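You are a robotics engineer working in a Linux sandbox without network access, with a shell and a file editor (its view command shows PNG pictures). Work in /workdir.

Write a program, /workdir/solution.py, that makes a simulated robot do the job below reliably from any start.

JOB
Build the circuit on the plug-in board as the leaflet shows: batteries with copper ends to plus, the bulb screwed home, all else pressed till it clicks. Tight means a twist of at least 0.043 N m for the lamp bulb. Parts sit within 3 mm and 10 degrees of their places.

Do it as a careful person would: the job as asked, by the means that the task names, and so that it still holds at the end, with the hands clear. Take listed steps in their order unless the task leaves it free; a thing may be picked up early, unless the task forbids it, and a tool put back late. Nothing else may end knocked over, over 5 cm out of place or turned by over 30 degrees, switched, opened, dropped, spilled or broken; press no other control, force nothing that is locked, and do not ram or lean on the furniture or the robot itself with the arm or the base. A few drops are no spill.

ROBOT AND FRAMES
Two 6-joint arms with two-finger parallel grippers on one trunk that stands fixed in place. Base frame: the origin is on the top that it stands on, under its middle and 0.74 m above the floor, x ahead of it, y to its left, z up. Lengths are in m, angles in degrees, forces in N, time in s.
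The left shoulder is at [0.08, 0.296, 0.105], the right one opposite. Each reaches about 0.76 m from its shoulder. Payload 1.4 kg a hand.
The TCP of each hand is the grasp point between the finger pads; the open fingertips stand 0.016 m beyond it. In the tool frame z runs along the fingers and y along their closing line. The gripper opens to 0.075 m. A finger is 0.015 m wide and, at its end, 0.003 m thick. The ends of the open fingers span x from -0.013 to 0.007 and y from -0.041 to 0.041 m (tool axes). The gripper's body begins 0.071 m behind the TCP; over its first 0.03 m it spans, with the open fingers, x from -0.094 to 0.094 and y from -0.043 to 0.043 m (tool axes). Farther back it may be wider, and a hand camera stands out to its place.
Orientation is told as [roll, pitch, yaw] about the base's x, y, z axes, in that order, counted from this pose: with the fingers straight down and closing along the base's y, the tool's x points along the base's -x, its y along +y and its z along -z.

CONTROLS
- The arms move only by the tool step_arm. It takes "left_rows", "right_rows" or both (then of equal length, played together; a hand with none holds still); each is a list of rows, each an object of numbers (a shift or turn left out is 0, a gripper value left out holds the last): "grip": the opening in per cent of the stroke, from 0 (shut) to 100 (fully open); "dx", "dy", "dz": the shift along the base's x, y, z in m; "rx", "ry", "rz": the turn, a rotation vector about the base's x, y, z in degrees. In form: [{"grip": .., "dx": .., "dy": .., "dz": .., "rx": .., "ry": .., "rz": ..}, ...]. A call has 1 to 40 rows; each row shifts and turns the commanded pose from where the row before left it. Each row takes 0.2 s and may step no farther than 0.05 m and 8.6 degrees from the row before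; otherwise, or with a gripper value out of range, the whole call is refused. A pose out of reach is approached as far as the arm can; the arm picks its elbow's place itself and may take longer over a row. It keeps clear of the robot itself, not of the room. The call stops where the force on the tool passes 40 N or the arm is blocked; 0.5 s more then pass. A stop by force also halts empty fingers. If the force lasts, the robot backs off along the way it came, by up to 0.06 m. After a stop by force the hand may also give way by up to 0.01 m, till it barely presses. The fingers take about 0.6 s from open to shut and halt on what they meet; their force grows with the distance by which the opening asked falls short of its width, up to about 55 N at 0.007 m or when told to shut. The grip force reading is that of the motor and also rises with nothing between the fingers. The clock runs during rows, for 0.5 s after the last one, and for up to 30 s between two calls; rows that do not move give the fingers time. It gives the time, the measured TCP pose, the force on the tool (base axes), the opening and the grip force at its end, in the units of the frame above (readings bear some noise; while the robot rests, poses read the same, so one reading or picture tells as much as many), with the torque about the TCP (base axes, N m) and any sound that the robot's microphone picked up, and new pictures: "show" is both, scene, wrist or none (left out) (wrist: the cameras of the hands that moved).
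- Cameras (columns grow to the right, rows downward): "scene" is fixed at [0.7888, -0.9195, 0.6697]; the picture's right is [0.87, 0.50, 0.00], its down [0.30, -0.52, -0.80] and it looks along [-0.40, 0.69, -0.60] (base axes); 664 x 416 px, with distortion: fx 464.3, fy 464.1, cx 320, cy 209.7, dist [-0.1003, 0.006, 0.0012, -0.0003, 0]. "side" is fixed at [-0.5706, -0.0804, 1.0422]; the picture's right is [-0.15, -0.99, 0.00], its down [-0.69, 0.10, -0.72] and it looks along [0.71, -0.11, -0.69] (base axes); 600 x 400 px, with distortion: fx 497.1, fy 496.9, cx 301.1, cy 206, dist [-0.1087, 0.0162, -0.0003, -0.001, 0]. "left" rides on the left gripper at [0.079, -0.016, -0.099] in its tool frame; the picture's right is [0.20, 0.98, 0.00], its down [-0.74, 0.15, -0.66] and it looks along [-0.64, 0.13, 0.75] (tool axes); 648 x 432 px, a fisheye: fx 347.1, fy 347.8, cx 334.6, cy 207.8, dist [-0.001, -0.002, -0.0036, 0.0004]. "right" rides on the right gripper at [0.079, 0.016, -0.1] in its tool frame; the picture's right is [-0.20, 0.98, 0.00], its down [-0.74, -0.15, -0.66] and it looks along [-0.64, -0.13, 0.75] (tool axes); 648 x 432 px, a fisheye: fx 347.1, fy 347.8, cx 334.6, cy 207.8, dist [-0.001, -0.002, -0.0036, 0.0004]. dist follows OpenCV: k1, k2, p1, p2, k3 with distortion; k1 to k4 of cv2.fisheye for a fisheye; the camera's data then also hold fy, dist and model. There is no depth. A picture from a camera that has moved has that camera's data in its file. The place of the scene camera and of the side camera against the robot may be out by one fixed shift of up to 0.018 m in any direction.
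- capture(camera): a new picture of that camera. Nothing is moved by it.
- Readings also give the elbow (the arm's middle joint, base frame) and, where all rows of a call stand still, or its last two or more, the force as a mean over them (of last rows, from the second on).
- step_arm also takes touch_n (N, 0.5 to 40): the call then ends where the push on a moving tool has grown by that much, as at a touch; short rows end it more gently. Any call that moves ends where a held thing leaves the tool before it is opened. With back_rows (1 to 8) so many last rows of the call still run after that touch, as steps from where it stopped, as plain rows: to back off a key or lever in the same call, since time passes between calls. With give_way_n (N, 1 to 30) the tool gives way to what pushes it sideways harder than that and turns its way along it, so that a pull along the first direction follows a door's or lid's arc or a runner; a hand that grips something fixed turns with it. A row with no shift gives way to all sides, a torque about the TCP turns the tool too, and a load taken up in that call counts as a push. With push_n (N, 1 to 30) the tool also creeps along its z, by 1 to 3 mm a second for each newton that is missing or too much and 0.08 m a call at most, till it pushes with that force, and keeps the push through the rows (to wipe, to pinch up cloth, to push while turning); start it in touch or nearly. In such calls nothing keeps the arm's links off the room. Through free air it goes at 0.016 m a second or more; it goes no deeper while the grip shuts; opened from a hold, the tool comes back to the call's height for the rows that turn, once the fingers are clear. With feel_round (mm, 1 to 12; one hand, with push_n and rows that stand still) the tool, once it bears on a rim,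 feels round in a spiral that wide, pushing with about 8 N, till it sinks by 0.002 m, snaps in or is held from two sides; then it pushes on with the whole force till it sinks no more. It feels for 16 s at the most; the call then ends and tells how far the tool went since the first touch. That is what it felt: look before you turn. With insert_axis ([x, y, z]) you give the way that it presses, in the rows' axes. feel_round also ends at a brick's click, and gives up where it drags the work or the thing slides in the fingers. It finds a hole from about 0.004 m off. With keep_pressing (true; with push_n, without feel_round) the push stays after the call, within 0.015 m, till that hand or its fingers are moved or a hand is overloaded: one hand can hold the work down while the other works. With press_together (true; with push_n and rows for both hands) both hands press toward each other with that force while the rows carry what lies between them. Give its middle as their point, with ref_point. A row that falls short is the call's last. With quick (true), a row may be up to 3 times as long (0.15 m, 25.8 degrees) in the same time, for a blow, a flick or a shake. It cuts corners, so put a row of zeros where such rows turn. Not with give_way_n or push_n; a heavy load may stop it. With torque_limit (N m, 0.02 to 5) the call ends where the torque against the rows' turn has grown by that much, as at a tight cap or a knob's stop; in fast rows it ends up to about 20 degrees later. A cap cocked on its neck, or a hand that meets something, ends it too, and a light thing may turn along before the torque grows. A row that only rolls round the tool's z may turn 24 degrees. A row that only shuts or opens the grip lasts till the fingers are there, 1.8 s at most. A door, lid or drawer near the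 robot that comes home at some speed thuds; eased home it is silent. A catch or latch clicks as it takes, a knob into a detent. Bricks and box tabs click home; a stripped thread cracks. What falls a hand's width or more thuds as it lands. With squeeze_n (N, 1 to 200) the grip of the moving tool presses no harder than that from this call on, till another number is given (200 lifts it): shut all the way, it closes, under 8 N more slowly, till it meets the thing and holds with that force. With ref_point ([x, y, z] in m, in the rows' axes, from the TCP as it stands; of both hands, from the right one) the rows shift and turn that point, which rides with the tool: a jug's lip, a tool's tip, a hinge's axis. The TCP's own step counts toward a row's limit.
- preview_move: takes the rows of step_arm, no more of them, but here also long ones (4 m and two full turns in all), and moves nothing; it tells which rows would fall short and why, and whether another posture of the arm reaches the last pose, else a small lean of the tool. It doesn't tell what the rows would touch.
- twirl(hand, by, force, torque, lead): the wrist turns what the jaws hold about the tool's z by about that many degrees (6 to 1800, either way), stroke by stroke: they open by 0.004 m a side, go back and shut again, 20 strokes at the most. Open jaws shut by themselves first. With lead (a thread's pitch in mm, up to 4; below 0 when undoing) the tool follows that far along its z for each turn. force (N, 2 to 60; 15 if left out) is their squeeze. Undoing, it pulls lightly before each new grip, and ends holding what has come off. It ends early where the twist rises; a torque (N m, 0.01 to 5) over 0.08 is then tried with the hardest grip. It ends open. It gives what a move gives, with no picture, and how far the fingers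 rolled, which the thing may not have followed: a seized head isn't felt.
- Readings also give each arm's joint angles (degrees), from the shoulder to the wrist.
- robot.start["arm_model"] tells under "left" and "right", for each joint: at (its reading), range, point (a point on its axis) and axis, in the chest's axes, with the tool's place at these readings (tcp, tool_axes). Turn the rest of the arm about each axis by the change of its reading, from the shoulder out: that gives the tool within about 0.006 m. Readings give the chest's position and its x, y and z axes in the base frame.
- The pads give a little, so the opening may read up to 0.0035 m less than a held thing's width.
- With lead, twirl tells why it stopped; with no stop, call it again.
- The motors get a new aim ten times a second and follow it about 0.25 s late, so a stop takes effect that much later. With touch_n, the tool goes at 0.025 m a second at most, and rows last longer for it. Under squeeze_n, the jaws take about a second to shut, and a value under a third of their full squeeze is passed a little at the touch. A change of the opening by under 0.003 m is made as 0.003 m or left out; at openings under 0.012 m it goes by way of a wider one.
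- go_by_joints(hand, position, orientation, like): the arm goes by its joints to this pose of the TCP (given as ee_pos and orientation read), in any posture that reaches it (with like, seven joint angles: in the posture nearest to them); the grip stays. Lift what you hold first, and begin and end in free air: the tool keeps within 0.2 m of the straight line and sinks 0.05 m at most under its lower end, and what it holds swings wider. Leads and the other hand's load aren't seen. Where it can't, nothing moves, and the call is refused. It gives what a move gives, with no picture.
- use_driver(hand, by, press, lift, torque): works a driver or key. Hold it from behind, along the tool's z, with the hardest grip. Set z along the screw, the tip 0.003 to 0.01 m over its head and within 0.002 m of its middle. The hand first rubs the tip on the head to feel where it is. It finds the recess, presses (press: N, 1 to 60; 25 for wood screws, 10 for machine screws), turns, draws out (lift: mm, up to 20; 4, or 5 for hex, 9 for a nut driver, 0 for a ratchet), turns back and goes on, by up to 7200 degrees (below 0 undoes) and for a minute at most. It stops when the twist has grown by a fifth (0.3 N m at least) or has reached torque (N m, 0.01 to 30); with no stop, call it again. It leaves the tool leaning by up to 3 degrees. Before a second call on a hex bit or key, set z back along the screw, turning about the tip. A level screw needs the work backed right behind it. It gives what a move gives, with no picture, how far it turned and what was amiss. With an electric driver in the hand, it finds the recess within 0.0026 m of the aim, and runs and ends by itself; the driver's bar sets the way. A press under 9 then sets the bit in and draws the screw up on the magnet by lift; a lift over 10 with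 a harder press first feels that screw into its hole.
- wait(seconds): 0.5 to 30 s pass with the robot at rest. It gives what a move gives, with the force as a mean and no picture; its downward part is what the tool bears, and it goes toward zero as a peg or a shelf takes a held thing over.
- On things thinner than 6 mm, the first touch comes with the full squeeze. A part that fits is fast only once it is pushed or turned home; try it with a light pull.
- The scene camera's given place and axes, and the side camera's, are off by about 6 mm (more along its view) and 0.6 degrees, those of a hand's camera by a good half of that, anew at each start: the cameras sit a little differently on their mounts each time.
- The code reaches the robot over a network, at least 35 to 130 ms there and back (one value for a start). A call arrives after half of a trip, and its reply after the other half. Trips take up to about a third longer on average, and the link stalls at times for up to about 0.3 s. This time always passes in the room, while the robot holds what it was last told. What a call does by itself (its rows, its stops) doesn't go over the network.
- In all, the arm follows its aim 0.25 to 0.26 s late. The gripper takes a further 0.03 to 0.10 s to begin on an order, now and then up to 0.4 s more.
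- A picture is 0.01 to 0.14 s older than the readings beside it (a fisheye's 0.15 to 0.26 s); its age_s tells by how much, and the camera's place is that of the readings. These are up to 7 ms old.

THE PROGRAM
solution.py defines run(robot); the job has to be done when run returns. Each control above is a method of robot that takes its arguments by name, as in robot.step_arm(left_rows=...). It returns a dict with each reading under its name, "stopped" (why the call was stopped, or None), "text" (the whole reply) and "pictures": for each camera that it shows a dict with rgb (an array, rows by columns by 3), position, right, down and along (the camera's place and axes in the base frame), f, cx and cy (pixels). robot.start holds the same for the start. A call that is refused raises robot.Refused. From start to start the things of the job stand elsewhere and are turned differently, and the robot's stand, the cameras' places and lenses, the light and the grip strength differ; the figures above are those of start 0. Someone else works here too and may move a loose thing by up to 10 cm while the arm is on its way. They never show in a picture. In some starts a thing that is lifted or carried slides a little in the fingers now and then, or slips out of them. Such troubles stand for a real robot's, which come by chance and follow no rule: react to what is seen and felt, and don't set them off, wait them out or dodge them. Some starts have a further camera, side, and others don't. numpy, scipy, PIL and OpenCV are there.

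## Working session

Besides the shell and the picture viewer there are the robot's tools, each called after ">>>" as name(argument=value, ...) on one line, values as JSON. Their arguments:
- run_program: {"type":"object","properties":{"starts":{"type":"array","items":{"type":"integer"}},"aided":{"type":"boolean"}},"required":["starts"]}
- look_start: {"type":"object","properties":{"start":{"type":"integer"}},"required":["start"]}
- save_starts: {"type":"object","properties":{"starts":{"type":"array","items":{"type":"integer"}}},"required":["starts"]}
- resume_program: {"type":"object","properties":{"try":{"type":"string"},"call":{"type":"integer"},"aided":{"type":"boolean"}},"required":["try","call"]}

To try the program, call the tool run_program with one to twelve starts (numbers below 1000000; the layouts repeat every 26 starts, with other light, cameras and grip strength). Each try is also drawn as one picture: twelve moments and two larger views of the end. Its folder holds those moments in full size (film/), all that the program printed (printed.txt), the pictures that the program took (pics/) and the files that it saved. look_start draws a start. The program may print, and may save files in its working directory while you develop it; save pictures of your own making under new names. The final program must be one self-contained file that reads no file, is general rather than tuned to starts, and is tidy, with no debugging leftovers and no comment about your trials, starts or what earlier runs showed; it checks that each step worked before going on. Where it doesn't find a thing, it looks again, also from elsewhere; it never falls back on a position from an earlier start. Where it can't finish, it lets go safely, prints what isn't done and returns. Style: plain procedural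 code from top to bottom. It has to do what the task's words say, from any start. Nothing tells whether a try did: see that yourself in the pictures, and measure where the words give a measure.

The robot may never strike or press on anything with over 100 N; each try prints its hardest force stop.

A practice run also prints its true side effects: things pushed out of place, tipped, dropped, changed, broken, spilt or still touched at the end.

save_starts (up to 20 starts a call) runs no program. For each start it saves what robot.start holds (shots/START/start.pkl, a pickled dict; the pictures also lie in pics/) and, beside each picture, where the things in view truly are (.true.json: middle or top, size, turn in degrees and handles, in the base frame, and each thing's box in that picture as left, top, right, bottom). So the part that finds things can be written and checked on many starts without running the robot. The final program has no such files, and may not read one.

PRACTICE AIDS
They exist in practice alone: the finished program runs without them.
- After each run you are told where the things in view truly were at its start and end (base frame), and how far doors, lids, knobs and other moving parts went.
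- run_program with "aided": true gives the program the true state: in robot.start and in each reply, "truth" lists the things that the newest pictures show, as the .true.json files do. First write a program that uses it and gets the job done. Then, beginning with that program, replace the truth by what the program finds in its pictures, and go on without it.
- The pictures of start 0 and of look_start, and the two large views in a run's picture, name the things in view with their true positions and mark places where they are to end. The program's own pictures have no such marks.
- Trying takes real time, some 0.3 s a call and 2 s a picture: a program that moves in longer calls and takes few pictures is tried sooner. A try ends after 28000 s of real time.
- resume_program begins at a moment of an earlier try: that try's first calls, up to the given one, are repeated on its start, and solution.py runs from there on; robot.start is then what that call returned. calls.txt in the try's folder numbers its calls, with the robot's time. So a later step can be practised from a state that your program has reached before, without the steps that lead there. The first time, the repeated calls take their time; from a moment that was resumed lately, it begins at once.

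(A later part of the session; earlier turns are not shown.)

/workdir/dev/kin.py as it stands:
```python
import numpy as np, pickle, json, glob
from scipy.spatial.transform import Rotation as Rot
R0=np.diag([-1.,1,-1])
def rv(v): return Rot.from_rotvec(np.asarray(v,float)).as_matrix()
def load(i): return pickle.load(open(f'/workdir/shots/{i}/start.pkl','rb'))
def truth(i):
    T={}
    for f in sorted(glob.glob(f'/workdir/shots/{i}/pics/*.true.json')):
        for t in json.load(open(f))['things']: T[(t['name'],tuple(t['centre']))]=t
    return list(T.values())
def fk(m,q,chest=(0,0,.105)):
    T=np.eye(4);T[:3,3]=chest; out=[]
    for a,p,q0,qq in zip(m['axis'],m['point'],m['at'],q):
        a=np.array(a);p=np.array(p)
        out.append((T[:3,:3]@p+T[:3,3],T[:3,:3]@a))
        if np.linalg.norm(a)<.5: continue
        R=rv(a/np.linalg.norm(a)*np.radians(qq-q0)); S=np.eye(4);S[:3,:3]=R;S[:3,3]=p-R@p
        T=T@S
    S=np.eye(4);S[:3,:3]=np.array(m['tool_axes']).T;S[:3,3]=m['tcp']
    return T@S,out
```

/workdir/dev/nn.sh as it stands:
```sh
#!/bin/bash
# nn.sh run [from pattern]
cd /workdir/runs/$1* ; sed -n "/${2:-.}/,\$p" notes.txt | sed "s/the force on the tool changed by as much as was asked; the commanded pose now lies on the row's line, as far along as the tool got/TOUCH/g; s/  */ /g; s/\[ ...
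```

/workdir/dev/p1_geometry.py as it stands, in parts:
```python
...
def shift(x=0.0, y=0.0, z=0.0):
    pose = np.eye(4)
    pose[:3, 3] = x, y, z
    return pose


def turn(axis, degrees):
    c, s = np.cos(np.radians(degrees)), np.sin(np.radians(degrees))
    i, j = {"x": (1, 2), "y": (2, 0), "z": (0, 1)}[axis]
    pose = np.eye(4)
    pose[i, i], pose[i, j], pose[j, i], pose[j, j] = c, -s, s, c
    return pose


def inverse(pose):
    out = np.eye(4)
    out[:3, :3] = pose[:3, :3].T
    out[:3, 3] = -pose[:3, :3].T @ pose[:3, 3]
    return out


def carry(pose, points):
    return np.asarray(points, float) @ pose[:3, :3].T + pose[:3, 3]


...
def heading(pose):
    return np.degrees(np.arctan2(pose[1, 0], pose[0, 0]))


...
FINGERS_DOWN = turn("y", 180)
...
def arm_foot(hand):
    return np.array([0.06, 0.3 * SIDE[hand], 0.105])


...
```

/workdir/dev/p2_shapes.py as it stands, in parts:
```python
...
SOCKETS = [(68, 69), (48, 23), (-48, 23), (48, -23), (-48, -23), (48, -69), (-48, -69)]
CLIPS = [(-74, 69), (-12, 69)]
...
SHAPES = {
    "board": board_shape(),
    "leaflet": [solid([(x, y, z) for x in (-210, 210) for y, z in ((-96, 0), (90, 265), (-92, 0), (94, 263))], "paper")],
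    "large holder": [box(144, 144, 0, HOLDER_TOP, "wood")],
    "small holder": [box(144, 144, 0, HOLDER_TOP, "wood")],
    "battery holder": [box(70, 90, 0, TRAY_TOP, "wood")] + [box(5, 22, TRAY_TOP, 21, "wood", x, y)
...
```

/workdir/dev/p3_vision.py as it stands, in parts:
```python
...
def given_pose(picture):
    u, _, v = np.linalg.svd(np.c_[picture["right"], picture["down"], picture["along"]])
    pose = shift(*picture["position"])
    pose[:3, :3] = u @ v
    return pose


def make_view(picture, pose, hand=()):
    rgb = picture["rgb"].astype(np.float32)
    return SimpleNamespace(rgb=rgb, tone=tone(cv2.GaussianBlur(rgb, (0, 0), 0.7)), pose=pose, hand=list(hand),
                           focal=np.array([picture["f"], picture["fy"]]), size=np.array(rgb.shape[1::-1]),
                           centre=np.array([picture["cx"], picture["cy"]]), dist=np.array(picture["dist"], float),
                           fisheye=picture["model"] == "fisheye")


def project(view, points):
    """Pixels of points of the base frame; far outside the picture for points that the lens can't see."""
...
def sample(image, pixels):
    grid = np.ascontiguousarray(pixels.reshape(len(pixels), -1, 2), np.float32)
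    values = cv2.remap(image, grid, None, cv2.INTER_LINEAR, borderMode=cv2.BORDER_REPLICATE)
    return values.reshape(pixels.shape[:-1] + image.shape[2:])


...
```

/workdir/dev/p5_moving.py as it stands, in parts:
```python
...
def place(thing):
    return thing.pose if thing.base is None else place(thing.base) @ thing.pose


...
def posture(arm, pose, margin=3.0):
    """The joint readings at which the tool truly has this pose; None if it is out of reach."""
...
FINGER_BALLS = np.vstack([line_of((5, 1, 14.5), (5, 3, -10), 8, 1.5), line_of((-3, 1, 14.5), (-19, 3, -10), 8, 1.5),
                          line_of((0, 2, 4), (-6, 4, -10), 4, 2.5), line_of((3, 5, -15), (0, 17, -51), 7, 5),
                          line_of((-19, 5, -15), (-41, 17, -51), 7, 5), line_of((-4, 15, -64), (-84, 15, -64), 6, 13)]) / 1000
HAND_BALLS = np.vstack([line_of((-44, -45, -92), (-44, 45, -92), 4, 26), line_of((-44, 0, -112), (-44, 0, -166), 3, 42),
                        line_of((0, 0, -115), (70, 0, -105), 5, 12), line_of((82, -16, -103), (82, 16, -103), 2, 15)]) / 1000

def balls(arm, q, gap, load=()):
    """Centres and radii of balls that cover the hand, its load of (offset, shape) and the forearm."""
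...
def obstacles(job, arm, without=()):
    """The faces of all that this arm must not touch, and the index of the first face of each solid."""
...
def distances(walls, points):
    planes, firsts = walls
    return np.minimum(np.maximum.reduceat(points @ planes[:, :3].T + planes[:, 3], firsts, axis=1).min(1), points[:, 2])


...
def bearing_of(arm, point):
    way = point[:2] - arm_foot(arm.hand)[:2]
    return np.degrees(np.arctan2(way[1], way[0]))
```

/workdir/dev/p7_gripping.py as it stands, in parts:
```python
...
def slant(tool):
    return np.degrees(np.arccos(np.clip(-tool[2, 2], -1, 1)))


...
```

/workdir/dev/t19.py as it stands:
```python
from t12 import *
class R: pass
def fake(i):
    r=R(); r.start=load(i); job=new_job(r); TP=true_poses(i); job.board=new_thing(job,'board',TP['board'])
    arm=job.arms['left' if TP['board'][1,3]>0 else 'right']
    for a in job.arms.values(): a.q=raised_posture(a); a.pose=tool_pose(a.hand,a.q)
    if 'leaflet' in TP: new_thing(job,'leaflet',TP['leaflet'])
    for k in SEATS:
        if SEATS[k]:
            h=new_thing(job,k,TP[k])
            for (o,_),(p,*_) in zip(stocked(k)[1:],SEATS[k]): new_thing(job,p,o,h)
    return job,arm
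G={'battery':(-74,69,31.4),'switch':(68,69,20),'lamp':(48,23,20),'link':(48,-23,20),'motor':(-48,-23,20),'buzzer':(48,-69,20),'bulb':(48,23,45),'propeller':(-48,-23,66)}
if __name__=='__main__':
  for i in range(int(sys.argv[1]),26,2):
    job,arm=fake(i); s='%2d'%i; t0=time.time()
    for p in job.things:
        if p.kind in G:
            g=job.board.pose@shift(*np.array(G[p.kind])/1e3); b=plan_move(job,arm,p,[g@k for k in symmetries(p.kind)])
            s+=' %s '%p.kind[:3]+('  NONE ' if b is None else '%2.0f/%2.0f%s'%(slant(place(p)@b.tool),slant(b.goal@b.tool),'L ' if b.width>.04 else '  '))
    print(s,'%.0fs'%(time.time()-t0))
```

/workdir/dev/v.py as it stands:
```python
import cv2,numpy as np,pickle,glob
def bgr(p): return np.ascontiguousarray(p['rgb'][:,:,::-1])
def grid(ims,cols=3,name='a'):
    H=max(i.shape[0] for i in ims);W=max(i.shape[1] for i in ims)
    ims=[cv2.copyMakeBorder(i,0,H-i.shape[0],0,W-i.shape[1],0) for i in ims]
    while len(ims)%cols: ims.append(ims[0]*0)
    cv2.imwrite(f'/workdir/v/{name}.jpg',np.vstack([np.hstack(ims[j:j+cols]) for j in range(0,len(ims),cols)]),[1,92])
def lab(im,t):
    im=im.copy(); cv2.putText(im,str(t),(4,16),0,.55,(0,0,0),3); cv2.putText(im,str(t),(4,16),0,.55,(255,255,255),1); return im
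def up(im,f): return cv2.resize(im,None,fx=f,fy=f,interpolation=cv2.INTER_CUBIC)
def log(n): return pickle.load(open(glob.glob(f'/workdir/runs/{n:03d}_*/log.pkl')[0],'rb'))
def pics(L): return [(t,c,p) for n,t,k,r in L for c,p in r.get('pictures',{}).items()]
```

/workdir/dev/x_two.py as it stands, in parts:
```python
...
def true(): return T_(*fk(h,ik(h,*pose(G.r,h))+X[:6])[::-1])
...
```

```bash
cd /workdir/dev && sed -i 's/line_of((82, -16, -103), (82, 16, -103), 2, 15)/line_of((80, -14, -103), (80, 14, -103), 2, 14)/' p5_moving.py && (timeout 550 python t20.py 0 > /tmp/a0 & timeout 550 python t20.py 1 > /tmp/a1; wait; cat /tmp/a0 /tmp/a1 | sort -n)
```

```text
 0 | r627 phi -47 x  0 roll 15 tilt-35 sl 38 q3 33 q6  48 tip 1.3 body 12 arm 77
 1 | r681 phi -15 x  4 roll -5 tilt-55 sl 55 q3 39 q6   7 tip 2.7 body  6 arm 79 | r694 phi -19 x  0 roll  0 tilt-55 sl 55 q3 29 q6  13 tip 2.7 body  9 arm 73
 2 | r696 phi -21 x -8 roll 55 tilt-35 sl 62 q3 33 q6  47 tip-3.4 body -2 arm 40 | r713 phi -24 x  0 roll 20 tilt-55 sl 57 q3 32 q6  30 tip-0.1 body  4 arm 46
 3 | r646 phi -38 x  0 roll 20 tilt-35 sl 40 q3 31 q6  41 tip 0.4 body 10 arm 74 | r674 phi -41 x -4 roll 35 tilt-30 sl 45 q3 32 q6  49 tip-1.6 body  4 arm 58
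 4 | r643 phi  -1 x -4 roll  5 tilt-40 sl 40 q3 32 q6   3 tip 1.6 body  1 arm 77 | r645 phi  -4 x -4 roll  5 tilt-40 sl 40 q3 31 q6   6 tip 1.6 body -2 arm 77
 5 | r670 phi -14 x -8 roll 45 tilt-35 sl 55 q3 30 q6  34 tip-2.8 body -2 arm 54 | r682 phi -18 x -4 roll 35 tilt-40 sl 51 q3 30 q6  33 tip-1.9 body  5 arm 48
 6 | r671 phi -20 x  0 roll 15 tilt-45 sl 47 q3 33 q6  24 tip 0.9 body  3 arm 65 | r688 phi -23 x  0 roll  0 tilt-55 sl 55 q3 30 q6  17 tip 2.7 body  9 arm 79
 7 | r618 phi   1 x  0 roll -5 tilt-35 sl 35 q3 29 q6  -3 tip 3.1 body 15 arm 84 | r619 phi  -3 x  0 roll  5 tilt-35 sl 35 q3 28 q6   4 tip 3.1 body 12 arm 84
 8
 9 | r664 phi -29 x  0 roll  5 tilt-50 sl 50 q3 38 q6  26 tip 2.6 body 10 arm 70 | r687 phi -32 x  4 roll 10 tilt-55 sl 56 q3 34 q6  30 tip 1.7 body  7 arm 76
10 | r656 phi -63 x  0 roll 30 tilt 10 sl 31 q3 37 q6-111 tip 0.5 body  9 arm 72 | r695 phi -64 x -4 roll 40 tilt  5 sl 40 q3 28 q6-109 tip-0.7 body  4 arm 70
11 | r687 phi -44 x  0 roll 20 tilt-50 sl 53 q3 28 q6  46 tip-0.0 body  5 arm 77 | r719 phi -47 x -8 roll 35 tilt-50 sl 58 q3 39 q6  55 tip-2.4 body  7 arm 63
12 | r623 phi -36 x  0 roll 20 tilt-30 sl 36 q3 38 q6  39 tip 0.6 body  5 arm 78 | r650 phi -39 x -4 roll 20 tilt-35 sl 40 q3 31 q6  42 tip-0.3 body 10 arm 72
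13
14
15 | r621 phi -34 x  0 roll 10 tilt-35 sl 36 q3 32 q6  35 tip 2.2 body 12 arm 80 | r646 phi -38 x -4 roll 25 tilt-30 sl 38 q3 31 q6  42 tip-0.2 body 10 arm 73
16
17 | r673 phi -13 x  0 roll  0 tilt-50 sl 50 q3 36 q6  10 tip 3.0 body 10 arm 82 | r685 phi -17 x  0 roll  0 tilt-55 sl 55 q3 41 q6  12 tip 2.7 body  9 arm 80
18 | r690 phi -75 x  0 roll 40 tilt  5 sl 40 q3 29 q6-100 tip-0.7 body 11 arm 75 | r733 phi -76 x  8 roll 55 tilt  0 sl 55 q3 36 q6 -99 tip-2.1 body -6 arm 44
19
20 | r689 phi -33 x  0 roll 10 tilt-55 sl 56 q3 32 q6  31 tip 0.4 body  7 arm 78 | r715 phi -36 x -8 roll 35 tilt-45 sl 55 q3 36 q6  48 tip-2.4 body  6 arm 70
21 | r602 phi -23 x  0 roll  0 tilt-35 sl 35 q3 37 q6  22 tip 3.8 body  7 arm 82 | r621 phi -27 x  0 roll 10 tilt-35 sl 36 q3 35 q6  28 tip 2.2 body 13 arm 80
22
23
24 | r673 phi  -4 x  8 roll  0 tilt-50 sl 50 q3 32 q6   3 tip 0.9 body -8 arm 62 | r678 phi  -8 x  4 roll  0 tilt-50 sl 50 q3 30 q6   6 tip 3.7 body -6 arm 62
25 | r638 phi -45 x  0 roll 25 tilt-30 sl 38 q3 40 q6  49 tip-0.2 body 10 arm 73 | r670 phi -48 x  4 roll 15 tilt-55 sl 56 q3 38 q6  46 tip 0.8 body  5 arm 56
```

```bash
cd /workdir && ls start0/pics shots/0 shots/0/pics; ls v; ls runs
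```

```text
shots/0:
pics
start.pkl

shots/0/pics:
000_left.json
000_left.png
000_left.true.json
000_right.json
000_right.png
000_right.true.json
000_scene.json
000_scene.png
000_scene.true.json
000_side.json
000_side.png
000_side.true.json

start0/pics:
000_left.json
000_left.png
000_right.json
000_right.png
000_scene.json
000_scene.png
000_side.json
000_side.png
a.jpg
a.png
b.jpg
m0.png
m1.png
m2.png
003_start14
004_start0
005_start0
006_start0
007_start0
008_start0
008_start13
008_start14
009_start0
009_start13
010_start0
011_start0
011_start13
012_start0
013_start0
014_start0
015_start0
016_start0
017_start0
```

```bash
cd /workdir/dev && cat > t29.py <<'EOF'
from dv import *
from kin import load, truth
ims=[]
for i in (0,2,13):
    st=load(i); T=[t for t in truth(i) if t['name']=='leaflet'][0]
    L=shift(*T['centre'][:2])@turn('z',T['yaw'])
    best=None
    for c in ('side','scene'):
        if c not in st['pictures']: continue
        p=st['pictures'][c]; v=make_view(p,given_pose(p))
        u,w=np.meshgrid(np.linspace(-.22,.22,660),np.linspace(1.03,-.03,500))
        P=carry(L,np.dstack([u,-.096+w*.186,w*.265])); px=project(v,P)
        if c=='side': ims.append(lab(sample(v.rgb,px)[:,:,::-1].astype('u1'),i))
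grid(ims[:2],2)
EOF
python t29.py
```

```text
Traceback (most recent call last):
  File "/workdir/dev/t29.py", line 5, in <module>
    st=load(i); T=[t for t in truth(i) if t['name']=='leaflet'][0]
                  ~~~~~~~~~~~~~~~~~~~~~~~~~~~~~~~~~~~~~~~~~~~~~^^^
IndexError: list index out of range
```

```bash
cd /workdir/dev && sed -i 's/for i in (0,2,13):/for i in [k for k in range(26) if any(t["name"]=="leaflet" for t in truth(k))][:4]:/' t29.py && python t29.py
```

```text
(no output)
```

View /workdir/v/a.jpg

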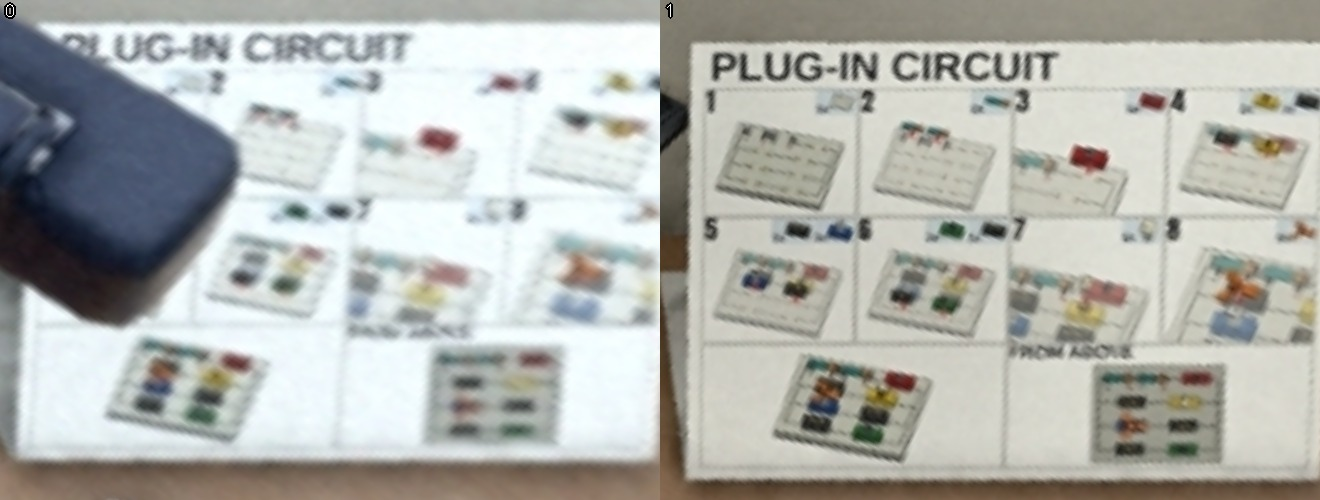

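```bash
cd /workdir/dev && cat > t29.py <<'EOF'
from dv import *
from kin import load, truth
import json
ims=[]
for i in range(26):
    st=load(i); T=[t for c in ('side','scene','left','right') for t in (lambda j: j if isinstance(j,list) else j.get('things',j))(json.load(open(f'/workdir/shots/{i}/pics/000_{c}.true.json'))) if t['name']=='leaflet']
    if T: L=shift(*T[0]['centre'][:2])@turn('z',T[0]['yaw'])
    else:
        b=[t for t in truth(i) if t['name']=='circuit board'][0]; L=shift(*b['centre'][:2])@turn('z',b['yaw'])@shift(0,.26)
    p=st['pictures']['side']; v=make_view(p,given_pose(p))
    u,w=np.meshgrid(np.linspace(.02,.22,180),np.linspace(.45,-.1,160))
    P=carry(L,np.dstack([u,-.096+w*.186,w*.265])); px=project(v,P)
    ims.append(lab(sample(v.rgb,px)[:,:,::-1].astype('u1'),i))
grid(ims,7)
EOF
python t29.py
```

```text
(no output)
```

View /workdir/v/a.jpg

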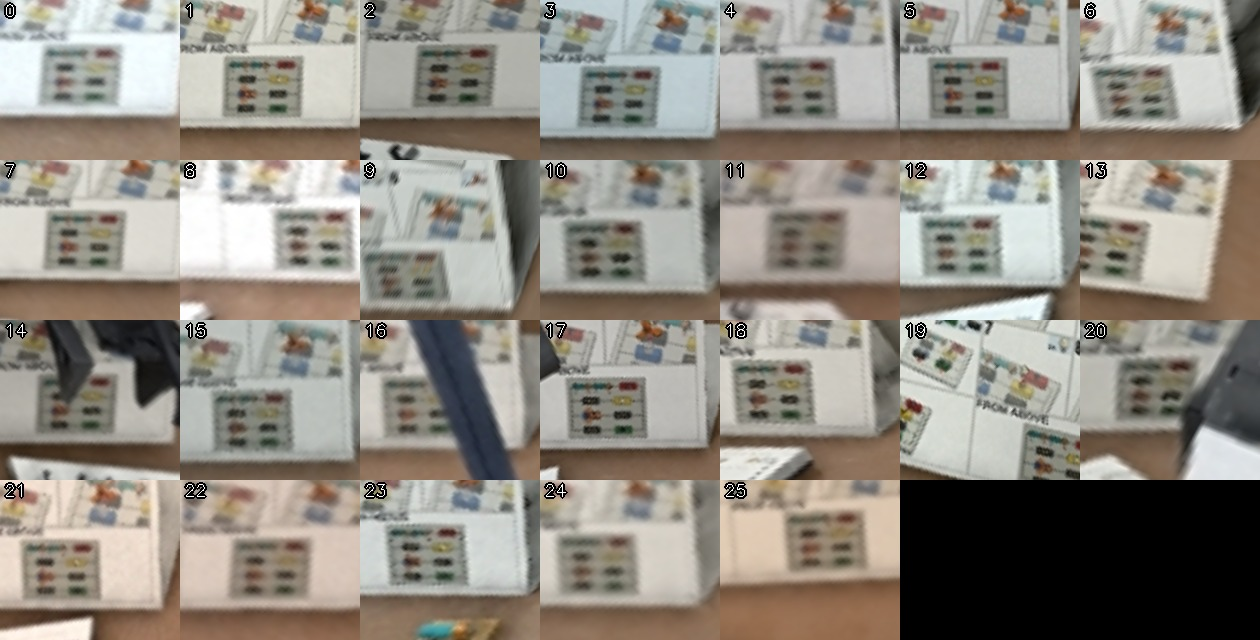

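```bash
cd /workdir/dev && cat > t20.py <<'EOF'
from t19 import *
def which(job,arm,p,pt):
    best=(pt[2],'table')
    for t in job.things:
        if t is p: continue
        for part in SHAPES[t.kind]:
            if part.printed: continue
            d=(part.planes[:,:3]@carry(inverse(place(t)),pt)+part.planes[:,3]).max()
            if d<best[0]: best=(d,t.kind[:7])
    return best[1]
for i in [2,3,4,5,10,11,18,20,24,25][int(sys.argv[1])::2]:
  job,arm=fake(i)
  for p in job.things:
    if p.kind!='battery': continue
    P=place(p); d=P[:2,3]-arm_foot(arm.hand)[:2]; r=np.linalg.norm(d); phi=(heading(P)-bearing_of(arm,P[:3,3])+180)%360-180
    walls=obstacles(job,arm,[p]); s='%2d r%.0f phi%4.0f'%(i,r*1e3,phi)
    for devs in ((0,),(-15,15)):
        best=None
        for x,roll,yaw,tilt,dev in product((0,-.004,-.008,-.012,.004),range(-70,71,5),(0,180),range(-65,66,5),devs):
            T=P@shift(x)@turn('z',dev)@turn('x',roll)@turn('z',yaw)@turn('y',tilt)@FINGERS_DOWN@shift(z=-.0115)
            if slant(T)>70: continue
            q=posture(arm,T,2)
            if q is None: continue
            hand,fo,el=balls(arm,q,.022); dd=distances(walls,hand[:,:3])-hand[:,3]; n=len(FINGER_BALLS)
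            tips=np.r_[0:20,n:n+20]; ct=dd[tips].min(); rest=dd.copy(); rest[tips]=9; cb=rest.min()
            sc=min(ct*1e3,2.5)+min(cb*1e3-4,0)-slant(T)/100
            if best is None or sc>best[0]: best=(sc,x*1e3,roll,tilt,dev,slant(T),ct*1e3,cb*1e3,rest.argmin(),hand[rest.argmin(),:3])
        s+=' | '+('NONE' if best is None else 'x%3.0f roll%3.0f tilt%3.0f dev%3.0f sl%3.0f tip%4.1f body%3.0f #%d '%best[1:-1]+which(job,arm,p,best[-1]))
    print(s)
print(len(FINGER_BALLS),len(HAND_BALLS))
EOF
(timeout 570 python t20.py 0 > /tmp/a0 & timeout 570 python t20.py 1 > /tmp/a1; wait; cat /tmp/a0 /tmp/a1 | sort -n)
```

```text
 2 r696 phi -21 | x-12 roll 55 tilt-35 dev  0 sl 62 tip-3.4 body -1 #92 large h | x  4 roll 20 tilt-55 dev-15 sl 57 tip-0.1 body -1 #92 large h
 2 r713 phi -24 | x  0 roll 20 tilt-55 dev  0 sl 57 tip-0.1 body  4 #60 battery | x-12 roll 30 tilt-45 dev-15 sl 52 tip-1.9 body 12 #60 battery
 3 r646 phi -38 | x  0 roll 20 tilt-35 dev  0 sl 40 tip 0.4 body 10 #60 battery | x  0 roll 10 tilt-40 dev 15 sl 41 tip 2.0 body  5 #92 switch
 3 r674 phi -41 | x -4 roll 35 tilt-30 dev  0 sl 45 tip-1.6 body  4 #92 link | x  4 roll 30 tilt 20 dev-15 sl 36 tip-0.7 body  5 #27 battery
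 4 r643 phi  -1 | x -4 roll  5 tilt-40 dev  0 sl 40 tip 1.6 body  1 #93 link | x  0 roll  5 tilt-45 dev 15 sl 45 tip 2.6 body  6 #92 large h
 4 r645 phi  -4 | x-12 roll-20 tilt-40 dev  0 sl 44 tip-1.9 body  4 #92 link | x  0 roll -5 tilt-45 dev-15 sl 45 tip 2.6 body  9 #92 large h
 5 r670 phi -14 | x -8 roll 45 tilt-35 dev  0 sl 55 tip-2.8 body -2 #92 switch | x-12 roll 25 tilt-40 dev-15 sl 46 tip-2.4 body  4 #92 switch
 5 r682 phi -18 | x -4 roll 35 tilt-40 dev  0 sl 51 tip-1.9 body  5 #62 battery | x-12 roll 40 tilt-30 dev-15 sl 48 tip-2.1 body  7 #67 battery
10 r656 phi -63 | x  0 roll 30 tilt 10 dev  0 sl 31 tip 0.5 body  9 #27 battery | x  0 roll 10 tilt-55 dev 15 sl 56 tip 1.7 body  7 #92 table
10 r695 phi -64 | x -4 roll 40 tilt  5 dev  0 sl 40 tip-0.7 body  4 #28 battery | x -8 roll 25 tilt-50 dev 15 sl 54 tip-0.8 body  4 #60 battery
11 r687 phi -44 | x  0 roll 20 tilt-50 dev  0 sl 53 tip-0.0 body  5 #60 battery | x  0 roll  5 tilt-55 dev 15 sl 55 tip 1.8 body  8 #92 table
11 r719 phi -47 | x -4 roll 35 tilt-50 dev  0 sl 58 tip-2.1 body  5 #60 battery | x-12 roll 20 tilt-55 dev 15 sl 57 tip-1.1 body  4 #92 table
18 r690 phi -75 | x  0 roll 40 tilt  5 dev  0 sl 40 tip-0.7 body 11 #27 battery | x -8 roll 35 tilt 15 dev 15 sl 38 tip-0.4 body 11 #20 battery
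18 r733 phi -76 | x -8 roll 55 tilt-30 dev  0 sl 60 tip-3.3 body -4 #68 battery | x-12 roll 45 tilt-50 dev 15 sl 63 tip-3.1 body  2 #61 battery
20 r689 phi -33 | x  4 roll 15 tilt-55 dev  0 sl 56 tip 0.8 body  5 #60 battery | x  0 roll  5 tilt-55 dev 15 sl 55 tip 1.8 body  8 #92 table
20 r715 phi -36 | x -4 roll 35 tilt-45 dev  0 sl 55 tip-2.0 body  4 #62 battery | x -8 roll 15 tilt-55 dev 15 sl 56 tip 0.1 body  5 #60 battery
24 r673 phi  -4 | x-12 roll 55 tilt-40 dev  0 sl 64 tip-3.5 body  3 #92 large h | x-12 roll -5 tilt-45 dev 15 sl 45 tip-1.0 body  6 #93 large h
24 r678 phi  -8 | x  4 roll  0 tilt-50 dev  0 sl 50 tip 3.7 body -6 #92 switch | x  0 roll 30 tilt-40 dev-15 sl 48 tip-1.6 body  4 #93 link
25 r638 phi -45 | x  0 roll 20 tilt-35 dev  0 sl 40 tip 0.4 body  4 #92 link | x  4 roll 25 tilt 10 dev-15 sl 27 tip 1.3 body  8 #39 link
25 r670 phi -48 | x  4 roll 15 tilt-55 dev  0 sl 56 tip 0.8 body  5 #60 battery | x  4 roll 35 tilt  5 dev-15 sl 35 tip-0.0 body  8 #27 battery
40 14
40 14
```

```bash
cd /workdir/dev && sed -n '106,139p' e8.py; sed -n '106,140p' e9.py; ./nn.sh 015 . 200 | grep -v '!' | head -30; ./nn.sh 011_start0 see_again 170 | sed -n 1,28p
```

```text
def run(robot):
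    job = restore(robot, '012_start0/cp_bulb_held.pkl'); arm = job.arms['right']
    part = held(job, arm)[0]
    def tell(tag):
        r = job.reading
        note(tag, 'tcp', carry(inverse(axis), arm.pose[:3, 3]) * 1e3, 'q6', arm.q[5], 'F', np.array(r['right_force']), 'T', np.array(r['right_ft_torque']), 'gap', arm.gap * 1e3, r['right_gripper_force'])
    view = look(job, arm); see_again(job, arm, view, job.board)
    axis = job.board.pose @ shift(0.048, 0.023, BOARD_TOP / 1000)
    tell('start')
    arm.aim = posture(arm, shift(z=-0.004) @ arm.pose)
    def at(yaw, z): return posture(arm, axis @ shift(z=z) @ turn('z', yaw) @ FINGERS_DOWN, 4)
    yaw0 = heading(inverse(axis) @ arm.pose @ inverse(FINGERS_DOWN))
    z = carry(inverse(axis), arm.pose[:3, 3])[2]
    ok = [y for y in np.arange(yaw0 - 224, yaw0 + 225, 7) if at(y, z) is not None and abs((at(y, z)[5] - arm.q[5]) + (y - yaw0)) < 40]
    note('range', yaw0, min(ok), max(ok), z * 1e3)
    first = yaw0
    for k in range(8):
        yaws = np.arange(first, min(ok) - 1, -7)
        done = move(job, arm, *[at(y, z - 0.003 - 0.0008 * i / 26) for i, y in enumerate(yaws)], touching=True, torque_limit=0.06)
        tell('stroke %d %s' % (k, done))
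        z = carry(inverse(axis), arm.pose[:3, 3])[2]
        now = min(yaws, key=lambda y: abs(at(y, z)[5] - arm.q[5]))
        open_to(job, arm, 0.032)
        move(job, arm, *[at(y, 0.054) for y in np.arange(now, max(ok) + 1, 7)])
        view = look(job, arm); see_again(job, arm, view, job.board)
        axis = job.board.pose @ shift(0.048, 0.023, BOARD_TOP / 1000)
        f = fit(view, axis @ shift(z=0.025), alone(part), spread(0.3, 0.3, 4, 0.1, 0.1, 0.1), scene(job, [part]))
        note('bulb', to_vector(inverse(axis) @ f.pose)[:3] * 1e3, f.share, f.count)
        first, z = max(ok), to_vector(inverse(axis) @ f.pose)[2] + 0.029
        move(job, arm, at(first, z)); tell('back')
        play(job, arm, [{"grip": 0}, {}], squeeze_n=10); tell('closed')
    open_to(job, arm, 0.032)
    slide(job, arm, arm.pose @ shift(z=-0.03)); look(job, arm)

def run(robot):
    job = restore(robot, '012_start0/cp_bulb_held.pkl'); arm = job.arms['right']
    view = look(job, arm); see_again(job, arm, view, job.board)
    axis = job.board.pose @ shift(0.048, 0.023, BOARD_TOP / 1000)
    def tell(tag):
        r = job.reading
        note(tag, 'tcp', carry(inverse(axis), arm.pose[:3, 3]) * 1e3, 'lag6', arm.aim[5] - arm.q[5], 'F', np.array(r['right_force']), 'T', np.array(r['right_ft_torque']), 'gap', arm.gap * 1e3, r['right_gripper_force'])
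    def at(yaw, z): return posture(arm, axis @ shift(z=z) @ turn('z', yaw) @ FINGERS_DOWN, 4)
    yaw = heading(inverse(axis) @ arm.pose @ inverse(FINGERS_DOWN))
    for f in (5, 7, 10, 16, 25, 40, 200):
        open_to(job, arm, 0.03); move(job, arm, at(yaw, 0.05))
        play(job, arm, [{"grip": 0}, {}], squeeze_n=f); tell('closed %d' % f)
        for k in range(2):
            move(job, arm, *[at(yaw - y, 0.049) for y in (7, 14)], touching=True); yaw -= 14; tell('turned')
    open_to(job, arm, 0.032)
    slide(job, arm, arm.pose @ shift(z=-0.03)); look(job, arm)
1 t392 see_again board [1.79 0.58 -0.39 0.25 -0.13 -0.22] 0.82 1421 0.87 z 0.3
4 t397 closed 5 tcp [0.03 -0.1 50.33] lag6 0.11 F [0.6 0.9 -0.3] T [0.01 0.02 0.03] gap 18.4 6.4
5 t398 turned tcp [0.31 -0.19 50.12] lag6 0.83 F [-1. -1.3 0.4] T [0. 0.02 0.07] gap 19.0 5.3
6 t400 turned tcp [0.96 -0.88 50.07] lag6 0.44 F [-1.2 0.1 0.9] T [0.01 0.01 0.02] gap 18.8 4.6
9 t403 closed 7 tcp [0.43 -0.66 50.06] lag6 -0.17 F [-1.3 -0.6 -0.2] T [0.06 -0.03 0. ] gap 18.6 5.3
10 t404 turned tcp [0.1 -0.64 49.62] lag6 0.41 F [-3.3 -0.9 1.2] T [-0.02 0.07 0.04] gap 18.6 4.6
11 t406 turned tcp [-1.23 -0.09 49.63] lag6 0.43 F [-3.1 -1.5 0. ] T [0.02 0.04 0.06] gap 19.0 6.4
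14 t410 closed 10 tcp [-1.42 -0.1 49.19] lag6 -0.26 F [0.2 0.4 -0.7] T [0. -0.01 0.04] gap 18.8 11.5
15 t411 turned tcp [-0.4 -0.88 49.11] lag6 0.17 F [-0.2 0.2 -0.7] T [0. 0.02 0.05] gap 18.4 8.3
16 t413 turned tcp [-0.9 -0.81 49.44] lag6 0.5 F [-6.5 -1.1 -0.8] T [0.07 -0.11 0.15] gap 18.8 10.7
19 t417 closed 16 tcp [-0.6 -0.93 49.81] lag6 -0.49 F [-1.5 0.5 -0.6] T [-0.09 -0.09 0.06] gap 18.8 15.6
20 t418 turned tcp [-0.63 -2.75 49.98] lag6 0.2 F [-1.6 0.1 -0.7] T [-0.01 -0.04 0.11] gap 18.6 13.9
21 t419 turned tcp [-0.98 -1.48 50.2 ] lag6 0.18 F [4.8 1.8 2.4] T [-0.1 0.03 0.22] gap 18.4 12.8
24 t423 closed 25 tcp [-0.61 0.41 50.84] lag6 -0.18 F [1.8 0.1 1.5] T [-0.06 -0.01 0.09] gap 18.0 20.6
25 t424 turned tcp [-0.67 -0.2 50.82] lag6 0.75 F [1.2 0.7 1.4] T [-0.07 0.03 0.16] gap 18.4 22.9
26 t425 turned tcp [-0.68 0.18 50.76] lag6 0.42 F [2.1 1. 1. ] T [-0.05 0.07 0.15] gap 18.4 21.7
29 t429 closed 40 tcp [-0.28 0.54 51.02] lag6 -0.56 F [-1.3 0.5 -1.1] T [0. -0.08 -0.01] gap 18.0 32.7
30 t430 turned tcp [-0.65 0.02 50.91] lag6 3.15 F [1.6 0.6 2.6] T [0.04 -0.07 0.38] gap 18.0 32.2
31 t432 turned tcp [-1.23 0.01 50.97] lag6 1.04 F [0.7 -0.2 1.1] T [0.01 0. 0.2 ] gap 18.4 33.4
34 t435 closed 200 tcp [-0.53 0.32 50. ] lag6 -0.01 F [1.4 0.2 1.1] T [0. -0.01 0. ] gap 17.8 55.5
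35 t436 turned tcp [-1.3 -0.15 49.98] lag6 2.23 F [1.9 0.5 1.3] T [-0.01 0.06 0.45] gap 17.8 54.5
36 t437 turned tcp [-3.09 0.47 49.61] lag6 3.47 F [2.8 0.7 3.2] T [-0.02 -0.02 0.62] gap 18.4 55.1
30 t64 see_again small holder [2.57 2.13 0.22 -0.01 -0.08 0.28] 0.8 695 0.88 z 0.22
32 t66 see_again small holder [0.72 0.26 -0.09 0.11 -0. -0.26] 0.74 721 0.87 z 0.13
32 t66 part [0.23 0.25 -0.05 0.09 0.19 0.21] 0.72 196 0.86
33 t68 at grip [-0.34 -0.52 -0.02 -0.02 0.04 -0.29]
34 t69 gap 21.2 55.7 [-0.15 -0.36 0.87 0.09 0.05 -0.19]
35 t71 lifted gap 21.2
37 t76 see_again board [-1.03 -0.47 0.07 0.21 0.13 -0.27] 0.94 904 0.99 z 0.35
37 t76 in hand firm [1.01 -0.36 -0.68 0. -0.03 -0. ] 0.71 135 0.48
37 t76 in hand slip [1.36 -0.3 -1.14 0.02 -0.42 -0.07] 0.69 133 0.48
37 t76 part off [-3.02 2.31 41.79 -0.95 -1.52 0.75]
38 t78 lag [0.14 0.09 -0.44 0.35 0.24 0.51] [-0.22 1.39 22.92 -0.36 -0.53 -0.37]
39 t78 see_again board [-0.45 -0.15 0.27 0.06 0.05 0.05] 0.94 980 0.99 z 0.62
39 t78 in hand firm [0.56 -0.39 -0.28 0. -0.04 -0.01] 0.72 134 0.49
39 t78 in hand slip [1.41 -0.34 -1.21 0.06 -0.19 -0.11] 0.76 134 0.48
39 t78 part off [0.6 1.51 22.36 -0.42 -0.58 -0.42]
40 t80 lag [-0.21 0.15 0.21 -0.13 -0.18 -0.18] [-0.34 -0.66 15.01 -0.18 0.13 -0.03]
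41 t81 descended [0.33 0.15 5.9 0.21 0.11 -0.05] F [0.1 0.1 0. ]
42 t81 see_again board [-0.36 0.03 -0.06 0.02 0.03 0.01] 0.95 1016 0.94 z 0.56
42 t81 in hand firm [0.24 -0.46 -0.03 0. -0.03 -0. ] 0.56 133 0.49
42 t81 in hand slip [1.02 -0.38 -0.74 0.03 -0.6 -0.09] 0.56 135 0.48
42 t81 contact [0.98 0.05 5.75 0.2 0.09 -0.06]
42 t81 checkpoint buzzer
43 t81 ! play<press<run<run {'stopped': "stopped in row 11 (right hand): TOUCH", 'heard': 'snap', 'stopped in row 11 (right hand)': "TOUCH"}
43 t84 pressed [-0.58 -1.59 -0.23 0.62 0.36 -0.18] F [-2. 1. 2.1]
44 t84 see_again board [-1.11 -1.56 -0.19 -0.03 -0.06 -0.11] 0.95 1013 0.95 z 0.37
44 t84 in hand firm [0.34 0.06 -0.43 0.01 -0.03 -0. ] 0.56 133 0.49
44 t84 in hand slip [0.99 0.13 -1.09 0.06 -0.78 -0.11] 0.61 133 0.49
44 t84 seen [0.36 0.11 0.29 0.65 0.39 -0.07]
```

```bash
cd /workdir/dev && for r in 012 013 014; do echo == $r; ./nn.sh $r . 170 | grep -E 'descended|contact|pressed|heard|MISS|checkpoint' | head -12; done; echo; ./nn.sh 011_start0 . 170 | grep -E 'descended|MISS'; sed -n '106,130p' e7.py | cut -c1-200
```

```text
== 012
8 t194 checkpoint propeller_held
16 t207 descended [-1.13 0.63 4.92 -0.01 0.47 0.31] F [0.7 1.6 0.7]
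17 t207 contact [-1.28 1.18 4.04 0.11 0.39 0.23]
17 t207 checkpoint propeller
18 t210 pressed [-3.1 0.86 0.16 2.99 0.28 0.38] F [0.8 -0.3 0.8]
20 t210 ! play<open_to<run<run {'heard': 'snap'}
31 t227 checkpoint bulb_held
37 t236 descended [0.72 -0.14 5.8 0.02 0.1 -0.11] F [0.1 1.1 3.9]
38 t236 contact [-0.59 2.16 5.7 4.03 4.12 -0.18]
38 t236 MISS [-0.24 1.56 7. 4.03 4.12 -0.18]
43 t243 descended [-1.46 1.11 5.89 0.76 0.32 0.05] F [2.5 1.9 3.5]
44 t243 contact [-2.21 1.22 6.76 0.72 0.39 0.02]
== 013
== 014

41 t81 descended [0.33 0.15 5.9 0.21 0.11 -0.05] F [0.1 0.1 0. ]
63 t113 descended [0.32 0.13 4.59 -0.08 0.23 -0. ] F [-0.1 0.8 0.5]
84 t137 descended [0.27 -0.17 7.78 0.66 -0.25 -0.03] F [-0.6 1.8 -0.3]
107 t169 descended [-0.78 0.78 4.04 -0. 0.05 0.53] F [-0.1 -0.5 1.9]

def run(robot):
    job = restore(robot, '011_start0/cp_end.pkl'); arm = job.arms['right']
    for kind, x, y, z, rim, depth in (('propeller', -48, -23, 44, 0.012, 0.006), ('bulb', 48, 23, 24, 0.007, 0.005)):
        part = [t for t in job.things if t.kind == kind][0]
        g = shift(x / 1000, y / 1000, (BOARD_TOP + z) / 1000)
        plan = plan_move(job, arm, part, [job.board.pose @ g @ s for s in symmetries(kind)])
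        goal = inverse(job.board.pose) @ plan.goal
        note('plan', kind, slant(place(part) @ plan.tool), slant(plan.goal @ plan.tool), plan.width)
        take(job, arm, part, plan)
        checkpoint(job, kind + '_held')
        if not insert(job, arm, part, goal, rim, depth):
            return
        checkpoint(job, kind)
        if kind == 'bulb':
            break
        press(job, arm, 25)
        note('pressed', off(job, goal, place(part)), 'F', np.array(job.reading[arm.hand + '_force']))
        view = look(job, arm); see_again(job, arm, view, job.board); note('seen', off(job, goal, see_in_hand(job, arm, view, part)))
        put(part, place(part), job.board)
        before = arm.pose
        open_to(job, arm, plan.width + SPARE); note('opened', difference(before, arm.pose) * _U)
        slide(job, arm, arm.pose @ shift(z=-0.04))
        view = look(job, arm); see_again(job, arm, view, job.board)
        f = refit(view, place(part), alone(part), CLOSE, scene(job, [part]))
```

```bash
cd /workdir/dev && cat > t30.py <<'EOF'
from t19 import *
for i in range(26):
    job,arm=fake(i); B=job.board.pose; s='%2d '%i
    p=carry(B,(.048,.023,.072)); b=bearing_of(arm,p)
    s+='lamp r%.0f '%(1e3*np.linalg.norm((p-arm_foot(arm.hand))[:2]))
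    s+=''.join('.' if posture(arm,shift(*p)@turn('z',b+y)@FINGERS_DOWN,3) is None else '#' for y in range(-130,131,10))
    s+=' sockets r'+' '.join('%.0f'%(1e3*np.linalg.norm((carry(B,(x/1e3,y/1e3,0))-arm_foot(arm.hand))[:2])) for x,y in CLIPS+SOCKETS)+' rel %.0f'%((heading(B)-bearing_of(arm,B[:3,3])+180)%360-180)
    print(s)
EOF
python t30.py
```

```text
 0 lamp r366 .#########################. sockets r392 396 416 366 347 323 301 281 255 rel -77
 1 lamp r375 .#########################. sockets r379 393 425 375 339 335 295 298 251 rel -66
 2 lamp r413 .#########################. sockets r420 434 463 413 380 373 335 334 291 rel -68
 3 lamp r373 .#########################. sockets r378 392 423 373 338 334 293 296 250 rel -67
 4 lamp r378 .#########################. sockets r362 385 426 378 328 342 287 310 247 rel -56
 5 lamp r410 .#########################. sockets r423 434 461 410 381 369 336 328 292 rel -71
 6 lamp r387 .#########################. sockets r408 415 437 387 364 344 318 302 273 rel -76
 7 lamp r345 .#########################. sockets r348 362 395 345 308 306 264 269 220 rel -66
 8 lamp r336 .#########################. sockets r303 333 383 336 274 306 237 280 203 rel -47
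 9 lamp r411 .#########################. sockets r405 424 460 411 368 373 325 337 283 rel -62
10 lamp r368 .#########################. sockets r365 383 418 368 327 330 284 294 241 rel -63
11 lamp r419 .#########################. sockets r414 433 469 419 377 381 334 345 292 rel -62
12 lamp r382 .#########################. sockets r369 391 431 382 334 346 292 312 252 rel -58
13 lamp r278 .#########################. sockets r370 341 319 278 317 234 280 191 245 rel -116
14 lamp r242 .#########################. sockets r294 284 291 242 243 197 198 152 155 rel -91
15 lamp r338 .#########################. sockets r308 336 385 338 278 308 240 281 205 rel -48
16 lamp r259 .#########################. sockets r381 334 282 259 333 228 310 203 292 rel -145
17 lamp r375 .#########################. sockets r337 369 421 375 311 345 275 320 242 rel -45
18 lamp r423 .#########################. sockets r418 437 473 423 381 385 338 348 296 rel -62
19 lamp r420 .#########################. sockets r388 419 468 420 361 388 323 360 288 rel -49
20 lamp r355 .#########################. sockets r305 342 399 355 284 329 251 309 223 rel -39
21 lamp r395 .#########################. sockets r384 406 444 395 349 358 307 324 266 rel -59
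22 lamp r294 .#########################. sockets r385 357 334 294 332 250 294 207 259 rel -116
23 lamp r391 .#########################. sockets r392 408 441 391 353 352 309 315 266 rel -65
24 lamp r356 .#########################. sockets r384 387 407 356 338 313 292 271 246 rel -78
25 lamp r380 .#########################. sockets r375 394 430 380 338 342 295 306 253 rel -62
```

```bash
cd /workdir/dev && ./nn.sh 014 . 170 | grep -E 'stroke|bulb|range' | grep -v '!' | head -24
```

```text
1 t236 range 134.83 -40.17 190.83 55.74
2 t240 stroke 0 False tcp [-0.04 3.42 55.48] q6 -0.89 F [1.7 1. 0.9] T [-0.11 0.05 -0.02] gap 18.8 10.8
5 t246 bulb [0.08 0.02 25.86] 0.62 91
8 t261 stroke 1 True tcp [-1.85 0.98 53.26] q6 107.94 F [2.7 -0.4 2.3] T [-0.05 0.01 0.03] gap 18.8 13.1
11 t270 bulb [0.09 0.04 24.59] 0.68 84
14 t285 stroke 2 True tcp [-2.17 1.31 52.32] q6 108.28 F [0.4 0.1 2.1] T [-0.01 -0.07 0.05] gap 18.4 8.2
17 t294 bulb [0.08 0. 23.54] 0.49 81
20 t308 stroke 3 True tcp [-2.06 1.07 52.04] q6 107.99 F [1.5 0.5 1.7] T [-0.02 -0.05 0. ] gap 18.8 8.5
23 t317 bulb [0.09 -0.1 22.61] 0.65 79
26 t330 stroke 4 True tcp [-1.48 0.88 52.48] q6 107.75 F [0.7 -0.3 2.2] T [-0.08 0.03 0.01] gap 18.6 13.2
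29 t339 bulb [0.05 0.08 21.85] 0.61 76
32 t354 stroke 5 True tcp [-0.47 -0.34 49.43] q6 106.84 F [0.8 -0.3 1.9] T [-0.02 0.05 0.15] gap 18.8 11.5
35 t363 bulb [0.05 0.17 21.1 ] 0.73 77
38 t374 stroke 6 True tcp [-0.99 -0.05 48.97] q6 106.83 F [1.5 -0.3 1.9] T [-0.01 0. 0.12] gap 18.8 11.3
41 t383 bulb [0.08 0.11 20.82] 0.86 76
44 t388 stroke 7 False tcp [0.89 -0.57 50.44] q6 -101.97 F [2.7 2. -0.5] T [-0.02 -0.04 -0.1 ] gap 18.6 11.2
47 t390 bulb [0.09 0.01 21.13] 0.78 76
```

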